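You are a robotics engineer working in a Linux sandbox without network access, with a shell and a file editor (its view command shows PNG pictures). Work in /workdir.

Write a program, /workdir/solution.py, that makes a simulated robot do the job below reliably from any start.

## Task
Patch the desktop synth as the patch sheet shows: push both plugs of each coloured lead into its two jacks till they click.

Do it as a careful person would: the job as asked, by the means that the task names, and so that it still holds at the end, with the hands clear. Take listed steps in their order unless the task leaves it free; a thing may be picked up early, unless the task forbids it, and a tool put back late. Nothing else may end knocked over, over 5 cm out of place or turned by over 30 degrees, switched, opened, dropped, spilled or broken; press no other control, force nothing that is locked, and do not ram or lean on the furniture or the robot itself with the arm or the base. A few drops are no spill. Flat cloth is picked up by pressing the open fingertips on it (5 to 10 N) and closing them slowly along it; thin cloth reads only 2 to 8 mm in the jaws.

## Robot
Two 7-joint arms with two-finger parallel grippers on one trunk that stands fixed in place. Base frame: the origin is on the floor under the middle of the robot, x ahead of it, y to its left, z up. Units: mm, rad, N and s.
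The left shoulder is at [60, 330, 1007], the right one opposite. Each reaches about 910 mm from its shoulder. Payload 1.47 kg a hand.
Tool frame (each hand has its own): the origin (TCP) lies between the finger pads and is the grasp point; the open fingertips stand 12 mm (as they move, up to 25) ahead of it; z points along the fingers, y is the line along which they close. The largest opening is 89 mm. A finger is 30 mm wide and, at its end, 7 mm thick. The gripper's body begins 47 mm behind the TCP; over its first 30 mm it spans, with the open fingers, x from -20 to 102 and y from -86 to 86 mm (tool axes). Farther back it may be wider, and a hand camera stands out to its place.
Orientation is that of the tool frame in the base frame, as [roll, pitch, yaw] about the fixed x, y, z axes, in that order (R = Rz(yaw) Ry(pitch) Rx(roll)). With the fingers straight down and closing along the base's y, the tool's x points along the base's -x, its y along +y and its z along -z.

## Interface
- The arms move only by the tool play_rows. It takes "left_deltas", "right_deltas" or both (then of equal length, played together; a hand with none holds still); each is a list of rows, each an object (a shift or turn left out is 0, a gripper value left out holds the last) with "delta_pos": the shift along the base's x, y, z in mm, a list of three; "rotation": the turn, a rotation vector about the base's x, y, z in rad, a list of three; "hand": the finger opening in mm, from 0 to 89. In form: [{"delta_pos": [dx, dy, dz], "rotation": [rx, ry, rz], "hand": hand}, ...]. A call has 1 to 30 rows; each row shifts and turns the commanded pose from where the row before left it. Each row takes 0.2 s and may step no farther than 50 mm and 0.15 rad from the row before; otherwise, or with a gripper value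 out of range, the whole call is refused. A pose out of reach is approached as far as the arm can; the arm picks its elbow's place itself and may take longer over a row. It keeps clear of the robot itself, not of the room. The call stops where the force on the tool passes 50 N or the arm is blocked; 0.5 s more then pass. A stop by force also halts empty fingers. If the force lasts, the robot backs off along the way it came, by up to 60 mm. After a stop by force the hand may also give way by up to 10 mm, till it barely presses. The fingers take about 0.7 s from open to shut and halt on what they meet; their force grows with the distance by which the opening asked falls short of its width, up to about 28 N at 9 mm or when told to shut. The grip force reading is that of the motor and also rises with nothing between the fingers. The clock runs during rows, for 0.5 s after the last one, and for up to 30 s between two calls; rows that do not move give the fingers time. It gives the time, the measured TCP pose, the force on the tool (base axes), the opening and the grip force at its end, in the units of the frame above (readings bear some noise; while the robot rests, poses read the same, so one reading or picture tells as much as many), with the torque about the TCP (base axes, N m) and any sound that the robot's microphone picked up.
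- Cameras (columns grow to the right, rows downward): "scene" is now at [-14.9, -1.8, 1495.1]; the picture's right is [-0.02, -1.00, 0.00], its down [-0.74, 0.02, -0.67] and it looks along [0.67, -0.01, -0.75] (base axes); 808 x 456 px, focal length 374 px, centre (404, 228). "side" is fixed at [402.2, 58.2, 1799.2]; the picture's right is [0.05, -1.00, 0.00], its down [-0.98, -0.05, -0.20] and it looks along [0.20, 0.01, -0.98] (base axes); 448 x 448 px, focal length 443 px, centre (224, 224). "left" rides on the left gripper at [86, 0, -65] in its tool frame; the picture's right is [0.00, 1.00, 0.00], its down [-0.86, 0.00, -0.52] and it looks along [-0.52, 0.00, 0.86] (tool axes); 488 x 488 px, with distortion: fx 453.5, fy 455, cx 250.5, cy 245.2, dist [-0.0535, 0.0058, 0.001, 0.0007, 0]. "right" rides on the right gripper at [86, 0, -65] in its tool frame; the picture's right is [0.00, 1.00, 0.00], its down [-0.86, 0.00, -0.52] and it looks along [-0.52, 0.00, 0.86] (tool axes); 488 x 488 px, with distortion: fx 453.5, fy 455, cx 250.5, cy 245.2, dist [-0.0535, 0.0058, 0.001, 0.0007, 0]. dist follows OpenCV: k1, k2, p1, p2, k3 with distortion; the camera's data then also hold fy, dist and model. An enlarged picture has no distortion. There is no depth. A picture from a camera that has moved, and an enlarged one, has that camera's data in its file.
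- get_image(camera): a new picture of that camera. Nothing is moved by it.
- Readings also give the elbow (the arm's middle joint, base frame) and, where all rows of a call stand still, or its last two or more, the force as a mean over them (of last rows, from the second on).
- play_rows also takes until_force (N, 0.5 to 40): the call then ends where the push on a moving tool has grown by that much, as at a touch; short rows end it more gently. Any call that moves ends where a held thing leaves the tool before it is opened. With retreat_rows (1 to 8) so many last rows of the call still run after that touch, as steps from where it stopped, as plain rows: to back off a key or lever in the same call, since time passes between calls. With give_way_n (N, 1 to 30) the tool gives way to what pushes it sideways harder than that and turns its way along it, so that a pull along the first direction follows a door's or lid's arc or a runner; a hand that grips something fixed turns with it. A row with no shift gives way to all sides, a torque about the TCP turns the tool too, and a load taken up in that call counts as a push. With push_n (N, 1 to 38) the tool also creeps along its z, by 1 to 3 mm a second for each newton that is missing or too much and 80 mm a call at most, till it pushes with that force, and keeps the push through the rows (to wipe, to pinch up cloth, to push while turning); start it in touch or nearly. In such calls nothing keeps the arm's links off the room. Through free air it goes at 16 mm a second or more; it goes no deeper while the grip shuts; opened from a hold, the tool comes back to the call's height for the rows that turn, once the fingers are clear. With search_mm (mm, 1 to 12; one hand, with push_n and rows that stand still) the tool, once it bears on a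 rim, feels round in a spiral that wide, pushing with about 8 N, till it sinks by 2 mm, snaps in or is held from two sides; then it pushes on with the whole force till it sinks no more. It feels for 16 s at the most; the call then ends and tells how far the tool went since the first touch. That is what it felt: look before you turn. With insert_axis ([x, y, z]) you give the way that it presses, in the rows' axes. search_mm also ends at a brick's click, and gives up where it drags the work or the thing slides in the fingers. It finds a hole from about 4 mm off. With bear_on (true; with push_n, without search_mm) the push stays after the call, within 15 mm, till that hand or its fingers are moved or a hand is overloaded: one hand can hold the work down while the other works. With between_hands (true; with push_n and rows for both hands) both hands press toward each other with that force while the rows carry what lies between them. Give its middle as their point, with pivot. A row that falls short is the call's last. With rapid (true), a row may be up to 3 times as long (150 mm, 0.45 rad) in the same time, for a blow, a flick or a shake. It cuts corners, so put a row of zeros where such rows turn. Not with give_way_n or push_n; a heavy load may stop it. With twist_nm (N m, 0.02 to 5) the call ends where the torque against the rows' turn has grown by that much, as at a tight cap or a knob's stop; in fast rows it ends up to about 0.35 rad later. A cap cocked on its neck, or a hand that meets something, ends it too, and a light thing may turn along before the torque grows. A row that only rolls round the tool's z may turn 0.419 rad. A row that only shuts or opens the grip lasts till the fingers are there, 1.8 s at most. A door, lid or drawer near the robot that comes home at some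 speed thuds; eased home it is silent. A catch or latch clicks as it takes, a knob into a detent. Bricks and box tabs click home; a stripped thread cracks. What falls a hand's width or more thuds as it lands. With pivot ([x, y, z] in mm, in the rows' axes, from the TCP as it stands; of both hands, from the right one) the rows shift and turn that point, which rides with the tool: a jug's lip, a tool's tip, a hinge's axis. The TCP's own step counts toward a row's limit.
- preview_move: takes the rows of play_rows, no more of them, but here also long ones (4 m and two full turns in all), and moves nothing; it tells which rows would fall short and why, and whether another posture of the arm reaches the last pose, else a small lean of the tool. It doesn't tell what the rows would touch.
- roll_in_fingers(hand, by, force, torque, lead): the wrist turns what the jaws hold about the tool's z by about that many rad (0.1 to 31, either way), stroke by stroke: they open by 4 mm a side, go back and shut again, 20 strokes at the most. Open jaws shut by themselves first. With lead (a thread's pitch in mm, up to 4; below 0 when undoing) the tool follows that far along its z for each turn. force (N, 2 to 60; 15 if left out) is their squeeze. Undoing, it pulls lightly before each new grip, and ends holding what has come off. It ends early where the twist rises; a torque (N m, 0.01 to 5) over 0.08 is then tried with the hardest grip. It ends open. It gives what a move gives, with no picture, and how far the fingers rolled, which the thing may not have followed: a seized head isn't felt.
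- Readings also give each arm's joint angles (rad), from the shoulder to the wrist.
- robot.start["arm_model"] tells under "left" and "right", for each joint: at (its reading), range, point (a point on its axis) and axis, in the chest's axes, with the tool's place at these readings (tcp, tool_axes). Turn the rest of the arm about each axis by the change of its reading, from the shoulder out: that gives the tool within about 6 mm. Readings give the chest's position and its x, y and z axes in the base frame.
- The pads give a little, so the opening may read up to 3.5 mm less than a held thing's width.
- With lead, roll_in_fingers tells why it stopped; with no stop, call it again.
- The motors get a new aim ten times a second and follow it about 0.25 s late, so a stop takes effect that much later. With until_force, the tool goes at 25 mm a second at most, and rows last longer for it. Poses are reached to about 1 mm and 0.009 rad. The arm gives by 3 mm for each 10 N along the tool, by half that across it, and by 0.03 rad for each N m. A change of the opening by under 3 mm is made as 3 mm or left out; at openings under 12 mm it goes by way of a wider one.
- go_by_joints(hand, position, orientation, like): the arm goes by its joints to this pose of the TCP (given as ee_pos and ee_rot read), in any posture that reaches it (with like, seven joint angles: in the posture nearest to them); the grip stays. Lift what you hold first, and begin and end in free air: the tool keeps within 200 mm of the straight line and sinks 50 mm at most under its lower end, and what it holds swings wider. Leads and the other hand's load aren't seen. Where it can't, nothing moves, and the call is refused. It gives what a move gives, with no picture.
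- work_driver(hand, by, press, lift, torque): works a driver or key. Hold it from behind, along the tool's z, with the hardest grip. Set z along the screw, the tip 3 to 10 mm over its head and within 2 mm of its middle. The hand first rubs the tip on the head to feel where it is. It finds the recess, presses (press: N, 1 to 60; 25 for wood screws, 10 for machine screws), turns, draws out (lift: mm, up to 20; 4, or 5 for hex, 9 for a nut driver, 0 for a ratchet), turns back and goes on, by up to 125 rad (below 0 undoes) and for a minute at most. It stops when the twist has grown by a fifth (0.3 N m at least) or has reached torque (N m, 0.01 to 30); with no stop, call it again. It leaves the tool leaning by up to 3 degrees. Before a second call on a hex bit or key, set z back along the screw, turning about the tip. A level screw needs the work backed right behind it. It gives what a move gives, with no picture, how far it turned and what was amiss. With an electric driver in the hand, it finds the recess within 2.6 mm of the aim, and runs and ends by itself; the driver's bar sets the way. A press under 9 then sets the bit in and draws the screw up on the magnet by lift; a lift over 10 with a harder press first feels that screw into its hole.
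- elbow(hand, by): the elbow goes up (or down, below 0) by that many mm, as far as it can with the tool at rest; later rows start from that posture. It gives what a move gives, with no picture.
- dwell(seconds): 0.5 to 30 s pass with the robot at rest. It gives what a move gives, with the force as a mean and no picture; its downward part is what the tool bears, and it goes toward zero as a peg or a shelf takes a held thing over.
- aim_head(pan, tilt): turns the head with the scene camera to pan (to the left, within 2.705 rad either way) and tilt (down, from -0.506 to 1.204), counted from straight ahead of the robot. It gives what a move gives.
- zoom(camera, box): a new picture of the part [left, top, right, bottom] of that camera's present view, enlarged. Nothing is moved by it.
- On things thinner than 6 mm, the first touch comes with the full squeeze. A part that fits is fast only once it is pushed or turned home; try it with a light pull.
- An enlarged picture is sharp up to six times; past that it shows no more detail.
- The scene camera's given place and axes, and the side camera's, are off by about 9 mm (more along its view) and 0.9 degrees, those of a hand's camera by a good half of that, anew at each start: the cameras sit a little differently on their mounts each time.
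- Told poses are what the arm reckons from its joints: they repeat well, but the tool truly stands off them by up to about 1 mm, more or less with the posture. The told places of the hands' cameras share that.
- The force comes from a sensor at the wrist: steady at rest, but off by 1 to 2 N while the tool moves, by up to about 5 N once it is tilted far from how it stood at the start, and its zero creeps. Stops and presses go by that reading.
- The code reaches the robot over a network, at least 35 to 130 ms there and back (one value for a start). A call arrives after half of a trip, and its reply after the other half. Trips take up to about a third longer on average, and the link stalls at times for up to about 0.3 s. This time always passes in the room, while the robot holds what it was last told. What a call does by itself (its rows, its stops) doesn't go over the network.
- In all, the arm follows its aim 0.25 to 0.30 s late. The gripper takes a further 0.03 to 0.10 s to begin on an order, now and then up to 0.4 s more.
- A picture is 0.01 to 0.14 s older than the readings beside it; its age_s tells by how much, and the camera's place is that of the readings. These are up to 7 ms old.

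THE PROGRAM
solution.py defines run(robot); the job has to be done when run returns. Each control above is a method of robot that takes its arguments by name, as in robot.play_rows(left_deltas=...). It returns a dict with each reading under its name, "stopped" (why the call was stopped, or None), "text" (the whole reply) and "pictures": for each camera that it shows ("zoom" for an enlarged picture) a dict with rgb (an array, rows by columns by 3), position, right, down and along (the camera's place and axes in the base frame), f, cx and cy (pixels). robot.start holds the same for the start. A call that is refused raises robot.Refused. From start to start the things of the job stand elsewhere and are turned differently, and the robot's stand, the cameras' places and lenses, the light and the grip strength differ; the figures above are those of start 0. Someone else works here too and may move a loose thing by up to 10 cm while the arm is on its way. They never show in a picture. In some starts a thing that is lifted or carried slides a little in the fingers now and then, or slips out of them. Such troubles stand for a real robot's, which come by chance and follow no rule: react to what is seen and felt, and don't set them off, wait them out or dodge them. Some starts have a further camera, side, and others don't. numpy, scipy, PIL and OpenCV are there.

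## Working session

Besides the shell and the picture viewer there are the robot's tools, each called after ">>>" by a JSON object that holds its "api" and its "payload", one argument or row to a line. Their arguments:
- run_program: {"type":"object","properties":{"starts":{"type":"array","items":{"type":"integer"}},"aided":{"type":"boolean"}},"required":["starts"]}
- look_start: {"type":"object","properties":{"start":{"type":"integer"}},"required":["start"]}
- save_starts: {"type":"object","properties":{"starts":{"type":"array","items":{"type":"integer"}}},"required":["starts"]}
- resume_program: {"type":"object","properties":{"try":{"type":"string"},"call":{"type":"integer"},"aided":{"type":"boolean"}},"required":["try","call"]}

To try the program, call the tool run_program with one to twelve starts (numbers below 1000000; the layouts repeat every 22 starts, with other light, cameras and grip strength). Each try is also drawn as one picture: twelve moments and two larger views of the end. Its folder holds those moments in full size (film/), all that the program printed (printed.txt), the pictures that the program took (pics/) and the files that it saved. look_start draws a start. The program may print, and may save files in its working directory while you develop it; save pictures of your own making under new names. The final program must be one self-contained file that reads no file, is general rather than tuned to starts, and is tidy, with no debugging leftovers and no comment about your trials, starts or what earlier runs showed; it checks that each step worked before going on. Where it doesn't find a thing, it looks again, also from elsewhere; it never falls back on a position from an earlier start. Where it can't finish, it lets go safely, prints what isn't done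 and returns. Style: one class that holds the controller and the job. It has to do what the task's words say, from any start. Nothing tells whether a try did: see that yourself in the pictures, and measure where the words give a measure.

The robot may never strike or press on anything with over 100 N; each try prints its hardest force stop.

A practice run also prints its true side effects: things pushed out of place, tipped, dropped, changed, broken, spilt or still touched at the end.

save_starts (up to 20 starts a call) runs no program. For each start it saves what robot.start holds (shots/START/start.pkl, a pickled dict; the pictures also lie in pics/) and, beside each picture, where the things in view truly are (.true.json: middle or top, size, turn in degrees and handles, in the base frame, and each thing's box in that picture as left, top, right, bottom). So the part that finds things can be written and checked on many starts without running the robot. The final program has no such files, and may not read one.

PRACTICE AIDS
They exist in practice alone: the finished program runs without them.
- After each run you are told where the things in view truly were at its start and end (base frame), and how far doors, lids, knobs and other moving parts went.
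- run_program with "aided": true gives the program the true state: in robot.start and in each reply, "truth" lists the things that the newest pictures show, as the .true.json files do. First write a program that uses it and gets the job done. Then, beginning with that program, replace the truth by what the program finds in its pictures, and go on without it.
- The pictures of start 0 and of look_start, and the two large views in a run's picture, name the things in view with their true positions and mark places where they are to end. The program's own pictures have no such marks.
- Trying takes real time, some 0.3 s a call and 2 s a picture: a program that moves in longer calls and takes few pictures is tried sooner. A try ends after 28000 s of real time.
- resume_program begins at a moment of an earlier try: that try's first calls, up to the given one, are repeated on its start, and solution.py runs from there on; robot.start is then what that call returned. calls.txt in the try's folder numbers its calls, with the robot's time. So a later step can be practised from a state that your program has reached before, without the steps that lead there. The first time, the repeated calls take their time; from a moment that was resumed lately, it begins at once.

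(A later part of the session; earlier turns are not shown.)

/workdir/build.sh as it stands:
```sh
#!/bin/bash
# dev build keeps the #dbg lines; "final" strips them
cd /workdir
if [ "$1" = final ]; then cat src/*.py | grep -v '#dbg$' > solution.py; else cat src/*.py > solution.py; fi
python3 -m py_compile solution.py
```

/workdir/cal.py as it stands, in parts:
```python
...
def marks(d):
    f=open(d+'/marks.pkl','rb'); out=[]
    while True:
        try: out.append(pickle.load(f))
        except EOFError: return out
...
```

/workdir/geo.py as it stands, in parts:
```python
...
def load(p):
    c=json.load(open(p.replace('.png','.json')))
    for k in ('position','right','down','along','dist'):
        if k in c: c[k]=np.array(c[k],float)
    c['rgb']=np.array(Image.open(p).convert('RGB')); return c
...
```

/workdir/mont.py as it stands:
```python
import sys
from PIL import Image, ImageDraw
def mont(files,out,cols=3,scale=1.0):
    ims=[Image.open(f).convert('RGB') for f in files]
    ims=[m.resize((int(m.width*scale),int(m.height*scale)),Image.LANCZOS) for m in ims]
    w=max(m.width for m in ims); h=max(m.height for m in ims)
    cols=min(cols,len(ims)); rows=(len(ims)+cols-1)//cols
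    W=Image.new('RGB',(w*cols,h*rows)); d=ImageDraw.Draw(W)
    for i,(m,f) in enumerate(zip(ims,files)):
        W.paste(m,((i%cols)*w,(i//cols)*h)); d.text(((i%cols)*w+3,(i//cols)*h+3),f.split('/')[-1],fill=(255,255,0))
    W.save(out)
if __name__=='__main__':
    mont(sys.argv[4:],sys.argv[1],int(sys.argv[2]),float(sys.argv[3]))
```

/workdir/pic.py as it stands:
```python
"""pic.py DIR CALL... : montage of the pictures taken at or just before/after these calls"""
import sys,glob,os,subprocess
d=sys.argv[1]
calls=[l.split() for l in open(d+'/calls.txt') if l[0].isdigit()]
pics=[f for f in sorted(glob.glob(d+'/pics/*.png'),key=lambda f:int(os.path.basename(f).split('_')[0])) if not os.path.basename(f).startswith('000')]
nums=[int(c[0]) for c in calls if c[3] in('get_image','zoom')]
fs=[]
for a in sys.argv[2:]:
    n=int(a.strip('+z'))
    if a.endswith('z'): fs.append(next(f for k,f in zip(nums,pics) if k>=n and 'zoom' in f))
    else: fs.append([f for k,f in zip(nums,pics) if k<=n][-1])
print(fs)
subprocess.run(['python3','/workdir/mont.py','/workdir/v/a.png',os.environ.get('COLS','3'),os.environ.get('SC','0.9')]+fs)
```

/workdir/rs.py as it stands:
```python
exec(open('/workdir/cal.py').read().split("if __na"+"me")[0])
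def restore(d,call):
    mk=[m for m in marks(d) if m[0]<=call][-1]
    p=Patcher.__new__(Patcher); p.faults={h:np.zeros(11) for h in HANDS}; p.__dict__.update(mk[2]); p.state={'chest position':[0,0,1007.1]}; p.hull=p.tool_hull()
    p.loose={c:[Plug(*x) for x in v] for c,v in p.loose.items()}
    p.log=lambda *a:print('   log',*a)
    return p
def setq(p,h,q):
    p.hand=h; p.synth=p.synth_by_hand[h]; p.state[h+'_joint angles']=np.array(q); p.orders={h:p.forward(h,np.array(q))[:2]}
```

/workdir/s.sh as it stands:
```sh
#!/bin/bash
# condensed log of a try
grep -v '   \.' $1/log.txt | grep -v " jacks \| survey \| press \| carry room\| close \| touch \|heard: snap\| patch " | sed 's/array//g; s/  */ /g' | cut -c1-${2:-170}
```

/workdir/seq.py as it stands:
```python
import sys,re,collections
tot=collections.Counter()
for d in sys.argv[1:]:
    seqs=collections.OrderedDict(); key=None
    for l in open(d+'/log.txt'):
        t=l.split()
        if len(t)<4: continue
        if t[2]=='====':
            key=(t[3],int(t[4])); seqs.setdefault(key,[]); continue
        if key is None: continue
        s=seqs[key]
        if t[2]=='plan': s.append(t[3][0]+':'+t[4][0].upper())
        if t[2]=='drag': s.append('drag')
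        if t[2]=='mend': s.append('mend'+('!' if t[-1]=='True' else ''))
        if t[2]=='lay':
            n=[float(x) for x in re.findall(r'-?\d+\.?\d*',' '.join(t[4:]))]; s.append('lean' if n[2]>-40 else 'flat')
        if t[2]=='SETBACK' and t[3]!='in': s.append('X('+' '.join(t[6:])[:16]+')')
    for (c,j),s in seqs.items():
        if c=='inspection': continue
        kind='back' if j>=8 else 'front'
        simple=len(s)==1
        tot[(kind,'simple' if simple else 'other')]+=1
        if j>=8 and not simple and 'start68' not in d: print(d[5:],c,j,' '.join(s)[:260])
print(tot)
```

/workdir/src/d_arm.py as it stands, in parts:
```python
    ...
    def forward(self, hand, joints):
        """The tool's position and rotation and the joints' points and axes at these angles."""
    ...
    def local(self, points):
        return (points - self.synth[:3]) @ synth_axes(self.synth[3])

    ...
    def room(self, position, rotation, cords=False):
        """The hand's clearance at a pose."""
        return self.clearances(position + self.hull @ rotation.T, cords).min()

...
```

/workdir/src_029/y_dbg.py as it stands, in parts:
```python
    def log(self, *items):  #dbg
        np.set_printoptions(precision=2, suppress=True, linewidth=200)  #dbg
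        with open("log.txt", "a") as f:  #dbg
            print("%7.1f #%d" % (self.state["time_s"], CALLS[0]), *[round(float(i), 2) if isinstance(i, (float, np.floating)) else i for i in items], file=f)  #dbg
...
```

```bash
cd /workdir && sed -n '2148,2160p;3374,3378p' runs/031_start35/log.txt | sed 's/  */ /g' | cut -c1-210; sed -n 1706p runs/031_start35/log.txt >/dev/null; sed -n 1705p runs/031_start35/log.txt | cut -c150-700; COLS=3 SC=0.85 python3 pic.py runs/031_start35 1416 1417z 3103
```

```text
 2798.4 #1807 found yellow []
 2798.4 #1807 found yellow []
 2800.8 #1808 . l 0 joints off [-0.62 0.13 0.13] F [1.9, 0.6, -0.7] q [-0.64 -0.36 -0.01 2.03 0. 1.47 -0. ] []
 2803.5 #1809 . r 0 joints off [-0.29 0.14 0.22] F [1.1, -1.0, 0.4] q [-0.81 -0.33 0.79 2.39 1.66 0.44 -1.42] []
 2805.5 #1810 . r 7 {} off [ 0.02 -0.07 0.13] F [0.9, -0.8, 0.7] q [-0.75 0.28 0.73 2.34 2.6 0.37 -2.76] []
 2809.4 #1813 NOTE r 0 joints off [-35.63 -57.99 -40.38] F [0.6, -0.1, 0.6] q [-0.32 0.27 0.39 2.31 1.35 0.2 -1.43] stopped (right hand): the force on the tool passed its limit at 50 N (the readings are fro ['s
 2809.4 #1813 SETBACK in look
 2811.8 #1814 . r 0 joints off [ 0.51 -0.26 0.24] F [0.8, -1.0, -0.1] q [ 1.06 0.35 -0.65 2.64 0.57 -0.79 -0.17] []
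 2813.2 #1815 . r 4 {} off [ 0.33 -0.28 -0.16] F [0.8, -1.0, 0.0] q [ 0.91 0.66 -0.52 2.59 0.45 -0.96 0.1 ] []
 2814.3 #1817 found yellow []
 2816.0 #1818 NOTE r 0 joints off [ -36.66 -16.89 -133.3 ] F [0.5, -0.8, 0.0] q [ 0.47 0.45 -0.23 2.48 0.73 -0.51 -0.34] stopped (right hand): the force on the tool passed its limit at 50 N (the readings are fr
 2816.0 #1818 SETBACK in look
 2818.4 #1819 . r 0 joints off [0.17 0.19 0.42] F [1.2, -1.1, 0.2] q [-0.86 0.56 0.87 2.24 -0.16 -0.37 -0.17] []
 4389.7 #2935 . l 0 joints off [-0.42 0.13 -0.57] F [2.0, 0.1, -1.0] q [-0.64 -0.36 -0.01 2.03 -0. 1.47 -0. ] []
 4392.4 #2936 . r 0 joints off [ 0.09 -0.28 0.24] F [1.2, -1.5, 0.8] q [-0.82 -0.32 0.81 2.38 1.67 0.43 -1.43] []
 4394.4 #2937 . r 7 {} off [-0.4 -0.08 -0.15] F [1.3, -1.2, 0.9] q [-0.75 0.29 0.74 2.33 2.6 0.37 -2.75] []
 4398.1 #2940 NOTE r 0 joints off [-39.6 -58.28 -37.37] F [1.8, -0.8, 1.2] q [-0.38 0.26 0.46 2.3 1.65 0.2 -1.72] stopped (right hand): the force on the tool passed its limit at 50 N (the readings are fro ['sto
 4398.1 #2940 SETBACK in look
the force on the tool passed its limit at 104 N (the readings are fr ['stopped (right hand): the force on the tool passed its limit at 104 N (the readings are from after the stop); the commanded pose is now the measured one']
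['runs/031_start35/pics/1484_right.png', 'runs/031_start35/pics/1487_zoom.png', 'runs/031_start35/pics/3177_left.png']
```

View /workdir/v/a.png

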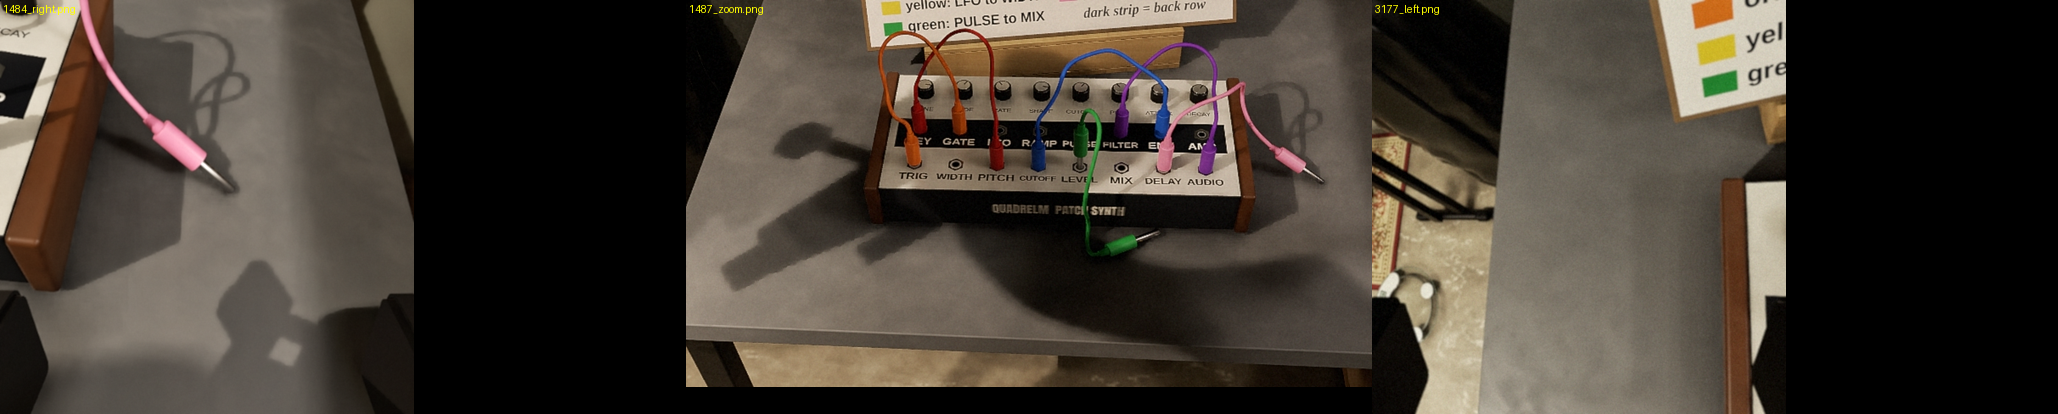

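```bash
cd /workdir && ./build.sh && cat > t1.py <<'E'
exec(open('/workdir/rs.py').read())
np.set_printoptions(precision=0,suppress=True)
p=restore('runs/031_start35',1400)
for q in ([0.93,0.66,-0.49,2.57,0.45,-0.96,0.07],[0.32,0.23,-0.32,2.36,0.15,0.23,-0.26],[-0.32,0.27,0.39,2.31,1.35,0.2,-1.43],[0.47,0.45,-0.23,2.48,0.73,-0.51,-0.34],[-0.77,0.29,0.75,2.34,2.6,0.37,-2.75]):
    setq(p,'right',q); pos,R,pts,ax=p.forward('right',np.array(q))
    H=p.local(pos+p.hull@R.T)
    print(pos,p.local(pos),'z',(R[:,2]*100),'hull',H.min(0),H.max(0),'wrist',p.local(pts[5]),'elbow',p.local(pts[3]),'room',round(p.room(pos,R,True)),p.free_width)
E
python3 t1.py; ls runs/031_start35/pics/*scene.png | sort -V | head -3; python3 mont.py v/a.png 1 1.3 $(ls runs/031_start35/pics/*scene.png | sort -V | sed -n 2p)
```

```text
[ 571. -222.  829.] [248. -83.  41.] z [ 88.  -8. -47.] hull [ 175. -324.   12.] [310. -53. 196.] wrist [ 246. -336.   92.] elbow [ 193. -444.  422.] room 50 (np.float64(-394.6079903472967), np.float64(462.03929066810025))
[ 575. -342.  826.] [368. -79.  37.] z [ 33.  -3. -94.] hull [ 300. -204.    7.] [432.  -1. 288.] wrist [ 349. -232.  245.] elbow [ 330. -480.  493.] room 30 (np.float64(-394.6079903472967), np.float64(462.03929066810025))
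[ 581. -306.  821.] [332. -73.  32.] z [ 48.  31. -82.] hull [ 283. -233.   -0.] [450. -18. 261.] wrist [ 336. -219.  246.] elbow [ 371. -470.  488.] room 45 (np.float64(-394.6079903472967), np.float64(462.03929066810025))
[ 579. -341.  803.] [368. -76.  15.] z [ 63. -24. -74.] hull [ 261. -267.  -17.] [420. -42. 228.] wrist [ 277. -280.  145.] elbow [ 284. -434.  460.] room 41 (np.float64(-394.6079903472967), np.float64(462.03929066810025))
[ 585. -308.  839.] [335. -70.  51.] z [ 79.  27. -56.] hull [ 283. -293.   21.] [443. -38. 226.] wrist [ 376. -228.  251.] elbow [ 409. -484.  489.] room 42 (np.float64(-394.6079903472967), np.float64(462.03929066810025))
runs/031_start35/pics/000_scene.png
runs/031_start35/pics/005_scene.png
runs/031_start35/pics/006_scene.png
```

View /workdir/v/a.png

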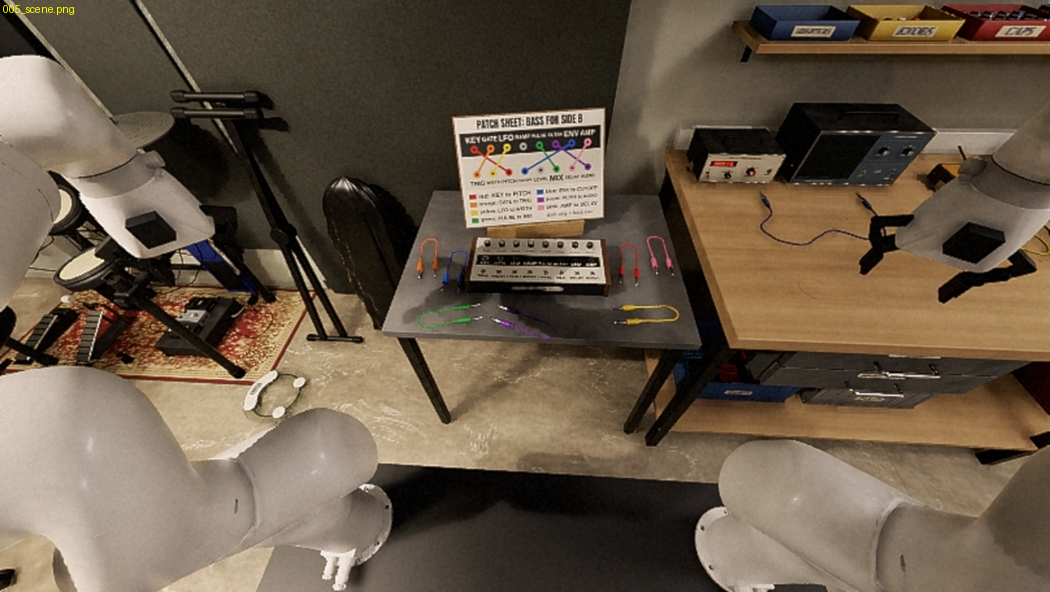

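```bash
cd /workdir && cat > t2.py <<'E'
import pickle,glob,numpy as np
for d in sorted(glob.glob('runs/02[69]_*')+glob.glob('runs/031_*')):
    f=open(d+'/marks.pkl','rb'); out=[]
    while True:
        try: out.append(pickle.load(f))
        except EOFError: break
    seq=[]
    for m in out:
        w=tuple(int(x) for x in m[2]['free_width'])
        if not seq or abs(np.subtract(w,seq[-1][1])).max()>6: seq.append((m[0],w))
    print(d[5:],int(d.split('start')[1])%22,*['%d:%s'%s for s in seq])
E
python3 t2.py; grep -n " survey\|confirmed" runs/031_start35/log.txt | sed 's/array//g; s/  */ /g' | grep -E "\[ ?4[01][0-9]\.|\[ ?39[0-9]\." | head -4 | cut -c1-230
```

```text
026_start27 5 68:(-437, 389) 648:(-437, 404)
026_start28 6 68:(-406, 327) 387:(-414, 327) 882:(-414, 345)
026_start29 7 68:(-387, 415) 380:(-397, 415)
026_start30 8 67:(-412, 394) 804:(-412, 410)
026_start31 9 65:(-418, 406)
026_start32 10 71:(-430, 382) 912:(-430, 398)
026_start33 11 68:(-397, 411)
026_start34 12 68:(-401, 427) 770:(-415, 427)
026_start35 13 67:(-300, 463) 491:(-312, 463) 623:(-394, 463)
026_start37 15 69:(-423, 408) 636:(-435, 408)
026_start39 17 68:(-433, 410)
026_start42 20 67:(-423, 402) 495:(-423, 422)
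029_start66 0 68:(-414, 435) 897:(-422, 435)
029_start67 1 68:(-414, 396)
029_start68 2 68:(-433, 405)
029_start69 3 68:(-403, 403) 943:(-403, 414)
029_start70 4 68:(-414, 396) 829:(-414, 404)
029_start71 5 68:(-387, 457) 959:(-431, 457)
029_start80 14 67:(-431, 412)
029_start82 16 67:(-423, 402)
029_start83 17 67:(-433, 418)
029_start84 18 68:(-366, 357) 1115:(-387, 357)
029_start85 19 69:(-380, 418) 626:(-380, 426)
029_start87 21 69:(-413, 392)
031_start10 10 69:(-424, 389) 1360:(-427, 398)
031_start11 11 68:(-394, 416) 1034:(-401, 416)
031_start12 12 68:(-411, 407)
031_start15 15 69:(-430, 387) 1386:(-435, 399)
031_start35 13 67:(-368, 462) 1113:(-394, 462)
031_start39 17 68:(-433, 410)
031_start68 2 68:(-434, 406)
031_start7 7 68:(-373, 432) 499:(-397, 432)
031_start8 8 67:(-426, 390) 1350:(-426, 409)
031_start83 17 67:(-433, 418)
031_start84 18 68:(-367, 358) 1336:(-387, 358)
031_start9 9 65:(-337, 406) 1233:(-423, 406)
54: 84.6 #67 survey blue [(0.88, ([-238., 14., -51.])), (0.66, ([ 435., -114., -51.])), (0.65, ([ 392., -193., -51.])), (0.64, ([ 425., -193., -51.]))]
56: 84.6 #67 survey pink [(0.99, ([414., 94., -51.])), (0.76, ([370., 88., -51.])), (0.58, ([366., 203., -51.])), (0.57, ([418., 214., -51.]))]
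```

```bash
cd /workdir && for r in 83 35 11; do echo "--- $r"; grep -B1 "SETBACK.*caught on" runs/031_start$r/log.txt | grep -v "^--" | sed 's/  */ /g' | cut -c1-330 | grep -v SETBACK; done; echo; grep -h -B1 "SETBACK.*out of reach" runs/031_start9/log.txt runs/031_start10/log.txt | grep -v "^--\|SETBACK" | sed 's/  */ /g' | cut -c1-140 | head -4; python3 seq.py runs/031_start{83,11,35,9,39} | grep -v "^031_start[0-9]* [a-z]* [0-9]* [lr]:D$" | cut -c1-220 | head -24
```

```text
--- 83
 1566.0 #995 NOTE l 36 {'until_force': 9} off [-9.63 6.64 65.09] F [-0.1, -0.1, 0.5] q [ 3.06 -0.9 -1.6 1.75 1.57 -1.31 -2.51] ['left hand out of reach, approached as far as the arm can: row 3 (row 3: joint 1 at its end (1 is at the shoulder); short by 6.0 mm and 0.087 rad)']
--- 35
 535.2 #356 . r 33 {'until_force': 9} off [-68.09 -97.34 64.27] F [3.9, 0.2, -3.0] q [ 2.83 0.38 -1.87 2.65 1.08 -0.33 -0.37] stopped in row 16 (right hand): the force on the tool changed by as much as was asked; the []
 2410.5 #1552 . r 32 {'until_force': 9} off [ 17.75 58.54 160.21] F [3.2, -0.3, -4.8] q [ 0.86 0.56 -0.05 1.47 -0.69 1.33 -0.96] stopped in row 8 (right hand): the force on the tool changed by as much as was asked; the []
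--- 11
 545.0 #361 NOTE l 35 {'until_force': 9} off [-9.91 2.89 62.83] F [-0.5, -0.8, -1.0] q [ 3.06 -0.93 -1.6 1.73 1.52 -1.35 -2.54] ['left hand out of reach, approached as far as the arm can: row 2 (row 2: joint 1 at its end (1 is at the shoulder); short by 4.0 mm and 0.052 rad)']
 2636.6 #1660 NOTE l 35 {'until_force': 9} off [-10.12 2.49 61.82] F [0.1, -0.9, -0.1] q [ 3.06 -0.96 -1.58 1.73 1.49 -1.38 -2.53] ['left hand out of reach, approached as far as the arm can: row 2 (row 2: joint 1 at its end (1 is at the shoulder); short by 4.0 mm and 0.052 rad)']

 989.6 #620 . l 34 {'until_force': 9} off [ 0.96 -0.13 0.74] F [0.6, 0.3, 0.0] q [ 1.05 -0.58 -0.85 2.62 -1.02 0.82 2.28] []
 1638.3 #1006 . l 39 {'until_force': 9} off [ 0.11 0.71 -0.01] F [0.8, 0.2, -0.1] q [ 1.17 -0.18 -0.84 2.39 -0.73 0.68 0.37] []
 1899.0 #1152 . l 35 {'until_force': 9} off [-0.73 -0.17 -0.29] F [0.8, -0.2, -0.5] q [ 0.78 -0.83 -0.7 2.8 -1.03 0.94 2.25] []
 2576.8 #1546 . l 35 {'until_force': 9} off [0.76 0.37 0.53] F [0.8, 0.2, -0.8] q [ 1.04 -0.58 -0.85 2.62 -1.02 0.81 2.28] []
031_start83 orange 9 X(lead caught on s) flat flat l:S lean l:D
031_start11 yellow 10 X(lead caught on s) flat flat l:S X(fingers met some) l:S X(fingers met some) l:S drag l:S drag X(lead caught on s) flat flat
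031_start35 purple 13 X(plug does not co) r:D
031_start35 green 12 X(lead caught on s) flat r:D
031_start35 orange 9 X(plug does not co) l:D
031_start35 pink 15 X(plug does not co) r:S drag r:D X(right arm was st) r:D
031_start9 green 12 X(end of the way i) flat l:S drag l:S drag X(end of the way i) flat l:S drag l:S drag X(fingers did not ) X(end of the way i) flat l:S drag X(plug lies where ) X(end of the way i) flat l:S X(fingers d
031_start9 blue 14 X(end of the way i) flat l:S drag l:S X(hand was stopped) X(end of the way i) flat
031_start9 red 8 X(end of the way i) flat l:D
031_start39 purple 13 X(plug does not co) r:D
031_start39 orange 9 X(plug does not co) l:D
031_start39 blue 14 r:S drag r:S drag r:S lean r:S lean r:D X(plug did not cli) mend! X(plug is not seen) r:S lean r:D
Counter({('front', 'simple'): 21, ('back', 'simple'): 21, ('front', 'other'): 14, ('back', 'other'): 12})
```

```bash
cd /workdir && ./s.sh runs/031_start39 120 | grep -E "orange|mend|PROUD|top grip" | grep -v "found\|confirmed\|====" | awk '$1>1300' | grep -E "inspect orange 0|mend|PROUD|not come" | head -16; n=$(grep -n "orange 9 the plug does not come out" runs/031_start39/log.txt | head -1 | cut -d: -f1); sed -n "$((n-60)),$((n))p" runs/031_start39/log.txt | grep " press " | awk '{printf "%s/%s/%s ", $4,$(NF-2),$(NF-1)}'; echo; n=$(grep -n "orange 0 the plug does not come out" runs/031_start39/log.txt | head -1 | cut -d: -f1); sed -n "$((n-70)),$((n))p" runs/031_start39/log.txt | grep " press " | awk '{printf "%s/%s/%s ", $4,$(NF-2),$(NF-1)}'
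```

```text
 1591.0 #1050 SETBACK orange 9 the plug does not come out
 2814.8 #1795 mend -0.03 [ 0. -0. 6.] True
 3033.9 #1932 inspect orange 0 0.89 [ 0.27 -0.02 8.64] False
 3033.9 #1932 PROUD {0} -0.58
 3051.3 #1945 PROUD {0, 7} -0.19
 3065.9 #1958 mend 1.0 [-0.2 0.39 5.37] False
 3117.1 #1997 mend 1.0 [ 0.02 0.25 -0.66] True
 3166.7 #2035 mend 0.99 [-0.29 0.67 3.08] False
 3224.2 #2074 mend 0.98 [0.35 0.13 7.41] False
 3283.9 #2113 mend 1.0 [ 0.05 0.26 -1.8 ] True
 3309.0 #2131 SETBACK orange 0 the plug does not come out
 3338.3 #2149 mend 0.93 [0.35 0.3 5.99] False
 3396.3 #2187 mend 0.99 [ 0.15 0.4 -2.02] True
 3422.4 #2207 SETBACK orange 0 the plug does not come out
 3454.0 #2226 mend 0.93 [0.32 0.91 5.88] False
 3511.6 #2264 mend 0.99 [ 0.04 0.43 -1.69] True
7.56/24.1]/7.5 7.52/27.4]/7.5 -1.59/18.4]/7.5 -2.32/21.8]/7.5 0.11/-6.3]/13.9 0.06/-15.1]/13.9 2.47/-18.5]/13.9 4.78/-18.5]/13.9 8.53/-17.7]/13.9 9.18/-12.3]/13.9 9.18/-7.2]/13.9 9.24/-3.4]/13.9 9.25/2.8]/13.9 9.22/6.3]/13.9 9.26/10.2]/13.9 9.14/13.6]/13.9 9.16/17.5]/13.9 
8.41/7.7]/8.2 8.09/11.3]/8.2 8.07/15.6]/8.2 8.01/19.3]/8.2 7.79/22.8]/8.2 2.66/17.2]/8.2 0.27/18.1]/8.2 -0.93/21.4]/8.2 -0.98/26.5]/8.2 -1.26/29.1]/8.2 -1.35/34.3]/8.2 -1.21/36.3]/8.2 -1.28/39.5]/8.2 -1.35/41.5]/8.2 -1.44/42.5]/8.2 -1.31/-6.9]/13.9 -1.39/-16.5]/13.9 1.95/-17.5]/13.9 5.54/-17.4]/13.9 6.11/-12.1]/13.9 6.21/-6.3]/13.9 6.21/2.8]/13.9 6.18/7.7]/13.9 6.18/12.3]/13.9 6.15/16.6]/13.9 
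```

```bash
cd /workdir && cat > t3.py <<'E'
import glob,re
for d in sorted(glob.glob('runs/031_*')):
    out=[]; cur=None
    for l in open(d+'/log.txt'):
        t=l.split()
        if len(t)<3: continue
        if t[2]=='====': key=t[3][:3]
        if t[2]=='restart': cur=[]; out.append((key,cur))
        elif cur is not None and t[2]=='press':
            n=[float(x) for x in re.findall(r'-?\d+\.?\d*',' '.join(t[3:]))]
            cur.append((n[0],n[3]))
        elif t[2] in('staging','SETBACK','===='): cur=None
    print(d[9:],*['%s %d@%d>%d'%(k,-min(f for h,f in c),min(c,key=lambda x:x[1])[0],max(h for h,f in c)) for k,c in out if c][:7],sep=' | ')
E
python3 t3.py; grep -h " follow " runs/031_start{39,84,35,12,10,7}/log.txt | sed 's/.*\] \[//; s/\]//' | awk '{d=sqrt($1*$1+$2*$2+$4*$4); if(d>1.5) printf "%.1f ", d}'
```

```text
start10 | pur 16@5>5 | yel 16@9>16 | gre 16@8>9 | red 13@3>36 | blu 14@3>35 | ora 15@3>34 | pin 11@9>36
start11 | pur 9@2>36 | yel 8@6>36 | gre 10@0>35 | blu 10@9>36 | red 9@7>36 | ora 15@4>36 | pin 13@3>37
start12 | pur 16@5>5 | yel 18@4>5 | gre 9@7>36 | pin 10@2>36 | ora 10@4>35 | red 13@5>35 | blu 9@2>35
start15 | yel 13@5>36 | gre 14@3>34 | pur 12@4>35 | red 16@5>5 | ora 8@2>36 | blu 11@0>36 | pin 15@2>35
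start35 | pur 16@6>6 | gre 13@4>34 | blu 14@0>37 | red 18@4>34 | ora 17@2>6 | pin 17@5>5
start39 | pur 16@6>6 | yel 16@3>34 | gre 9@2>35 | red 14@5>35 | ora 18@2>9 | pin 12@1>36 | blu 9@6>36
start68 | yel 12@4>36 | gre 8@3>36 | pur 15@3>36 | blu 13@0>35 | red 12@9>36 | ora 14@0>34 | ora 14@3>34
start7 | pur 8@0>36 | gre 19@0>8 | ora 10@2>36 | blu 12@1>34 | red 15@3>34 | yel 18@1>6 | pin 18@8>17
start8 | pur 10@2>35 | gre 10@2>36 | yel 9@5>35 | ora 11@3>35 | red 9@0>35 | blu 16@5>6 | pin 7@0>36
start83 | pur 12@2>36 | yel 14@9>35 | gre 11@2>35 | red 12@1>36 | ora 10@2>36 | pin 8@7>35
start84 | gre 17@2>6 | yel 15@4>34 | pur 11@0>34 | blu 12@7>35 | red 13@9>34 | pin 18@5>6 | ora 11@6>35
start9 | yel 13@0>36 | pur 8@9>36 | gre 8@3>35 | pin 9@3>36 | blu 8@3>36 | red 15@1>35 | ora 15@3>35
1.8 23.0 1.6 
```

```bash
cd /workdir; ls; wc -l src/*.py solution.py; cat build.sh; cat src/a_head.py
```

```text
__pycache__
base.py
base2.py
base3.py
body68.txt
build.sh
cal.pkl
cal.py
cal2.pkl
cal3.pkl
cal_val.pkl
colstat.py
dev.py
e1.py
e2.py
e3.py
e4.py
e5.py
e6.py
ed.py
exp.py
geo.py
hov.py
ins.pkl
ins.py
jack.py
kin.py
loops.pkl
loops.py
masks.py
mkexp.py
mkres.py
mont.py
pic.py
pics
plug.py
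pm.py
pr.py
pr2.py
pv.py
rs.py
runs
s.sh
seq.py
shots
solution.py
src
src_013
src_021
src_024
src_026
src_029
start0
t.py
t1.py
t2.py
t27.py
t3.py
t35.py
t39.py
tc.py
tw.py
v
x_lay.py
z.sh
   141 src/a_head.py
   176 src/b_see.py
   198 src/c_plug.py
   532 src/d_arm.py
   153 src/e_plan.py
   460 src/f_act.py
   249 src/g_job.py
    10 src/y_dbg.py
    12 src/z_run.py
  1931 solution.py
  3862 total
#!/bin/bash
# dev build keeps the #dbg lines; "final" strips them
cd /workdir
if [ "$1" = final ]; then cat src/*.py | grep -v '#dbg$' > solution.py; else cat src/*.py > solution.py; fi
python3 -m py_compile solution.py
"""Patches the desktop synth as its patch sheet shows."""
import itertools
from collections import namedtuple

import cv2
import numpy as np
from scipy.optimize import least_squares
from scipy.spatial.distance import cdist
from scipy.spatial.transform import Rotation

UP = np.array([0.0, 0.0, 1.0])
HANDS = ("left", "right")

# Hue range (degrees) and range of saturation of each lead.
COLOURS = {
    "red": (-9, 10, 0.66, 1.01), "orange": (14, 40, 0.66, 1.01), "yellow": (42, 68, 0.48, 1.01),
    "green": (100, 160, 0.33, 1.01), "blue": (198, 238, 0.45, 1.01), "purple": (250, 294, 0.38, 1.01),
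    "pink": (-54, -3, 0.22, 0.66),
}

# The synth in its own axes (mm): right, away and up from the middle of its front row.
PITCH, ROW_GAP, SYNTH_HEIGHT = 42.0, 50.0, 58.0
JACKS = np.array([[(k % 8 - 3.5) * PITCH, k // 8 * ROW_GAP, 0.0] for k in range(16)])

# A plug (mm). Its place is its shoulder, where the pin leaves the barrel; its axis points along the pin.
RADIUS, BARREL, CONE, PIN = 7.0, 30.0, 10.0, 30.0
Plug = namedtuple("Plug", "shoulder axis")

# The hand in its own axes (mm).
FINGER_TIP, FINGER_HALF, WRIST, OPEN, AJAR = 25.0, 15.0, 247.0, 89.0, 24.0
CAMERA_EYE = np.array([86.0, 0.0, -65.0])
CAMERA_AXES = np.column_stack([[0, 1, 0], [-0.8567, 0, -0.5158], [-0.5158, 0, 0.8567]])

# How far off a hand camera usually sits (shift, turn) and the readings of joints 2 to 6 are.
FAULT_SIZES = np.repeat([3.0, 0.008, 0.002], [3, 3, 5])

# A stop on the arm's way: the tool's pose and the joint angles for it.
Stop = namedtuple("Stop", "position rotation joints")

# A way to take a plug: the tool's pose, the side it comes from, the plug in the tool's axes and the opening.
Grasp = namedtuple("Grasp", "position rotation side held opening")
POOR = 6.0  # grasps that cost this much are a last resort


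def unit(v):
    v = np.asarray(v, float)
    return v / np.linalg.norm(v, axis=-1, keepdims=True)


def frame(z, x):
    """The rotation with this z axis and its x axis as near to x as can be."""
    z = unit(z)
    x = unit(x - z * np.dot(x, z))
    return np.column_stack([x, np.cross(z, x), z])


def turn(vector):
    return cv2.Rodrigues(np.asarray(vector, float))[0]


def turn_between(start, end):
    return Rotation.from_matrix(end @ start.T).as_rotvec()


def middle_of(plug):
    """The middle of a plug's barrel."""
    return plug.shoulder - plug.axis * BARREL / 2


def softened(errors):
    """Errors with the large ones scaled down, so that strays do not sway a fit."""
    return errors / (1 + errors * errors) ** 0.25


def heading(angle):
    return np.array([np.cos(angle), np.sin(angle), 0.0])


def synth_axes(yaw):
    return np.column_stack([heading(yaw - np.pi / 2), heading(yaw), UP])


def project(view, points):
    """Pixels and depths of points in a picture."""
    local = (np.asarray(points, float) - view["eye"]) @ view["axes"]
    depth = np.maximum(local[..., 2], 1e-3)
    x, y = local[..., 0] / depth, local[..., 1] / depth
    k1, k2, p1, p2, k3 = view["dist"]
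    r2 = np.minimum(x * x + y * y, 2.0)
    gain = 1 + r2 * (k1 + r2 * (k2 + r2 * k3))
    x, y = x * gain + 2 * p1 * x * y + p2 * (r2 + 2 * x * x), y * gain + p1 * (r2 + 2 * y * y) + 2 * p2 * x * y
    return np.stack([view["cx"] + view["f"] * x, view["cy"] + view["fy"] * y], -1), depth


def sample(image, pixels, outside=0.0):
    """The values of a one-channel image at an array of pixels."""
    flat = np.clip(pixels, -1e4, 1e4).astype(np.float32).reshape(-1, 2)
    padded = np.resize(flat, (len(flat) // 512 + 1, 512, 2))
    values = cv2.remap(image, padded, None, cv2.INTER_LINEAR, borderValue=outside)
    return values.ravel()[:len(flat)].reshape(pixels.shape[:-1])


def plane_grid(origin, axes, across, along, step):
    a, b = np.meshgrid(np.arange(across[0], across[1] + step / 2, step), np.arange(along[0], along[1] + step / 2, step))
    return origin + a[..., None] * axes[:, 0] + b[..., None] * axes[:, 1]


class Setback(Exception):
    """A step did not work out and has to be tried anew."""


class Patcher:
    """Drives the robot and does the job: each lead goes to its front jack first, then to its back jack."""

    def __init__(self, robot):
        self.robot = robot
        self.mishaps = (Setback, robot.Refused, ValueError)
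        self.state = robot.start
        self.models = robot.start["arm_model"]
        self.pan, self.tilt = robot.start["head pan, tilt"]
        self.faults = {hand: np.zeros(len(FAULT_SIZES)) for hand in HANDS}
        self.orders = {hand: self.reading(hand) for hand in HANDS}
        self.hull = self.tool_hull()
        self.hand = None          # the arm at work; the other one is parked
        self.held = None          # the plug in its fingers, in the tool's axes
        self.synth = None         # [x, y, z, yaw] of the synth's front row
        self.synth_by_hand = {}   # the same as each arm measures it
        self.free_width = (-300.0, 300.0)
        self.patch = {}
        self.loose = {}           # for each colour its loose plugs as last seen
        self.missed = []          # where the fingers lately failed to take a plug
        self.laid = []            # where plugs have been put down for the jack at hand
        self.seated = set()       # the jacks with a plug in them
        self.proud = set()        # those of them whose plug is not all the way home
        self.stuck = set()        # those whose plug did not click under a full push
        self.awkward = set()      # the colours whose leads may be tangled, and so are carried warily
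        self.snagged = False      # whether a cord may hang on the working hand
        self.target = None        # the jack that is being worked on
        self.clicks = 0
        self.sweeps = 0
```

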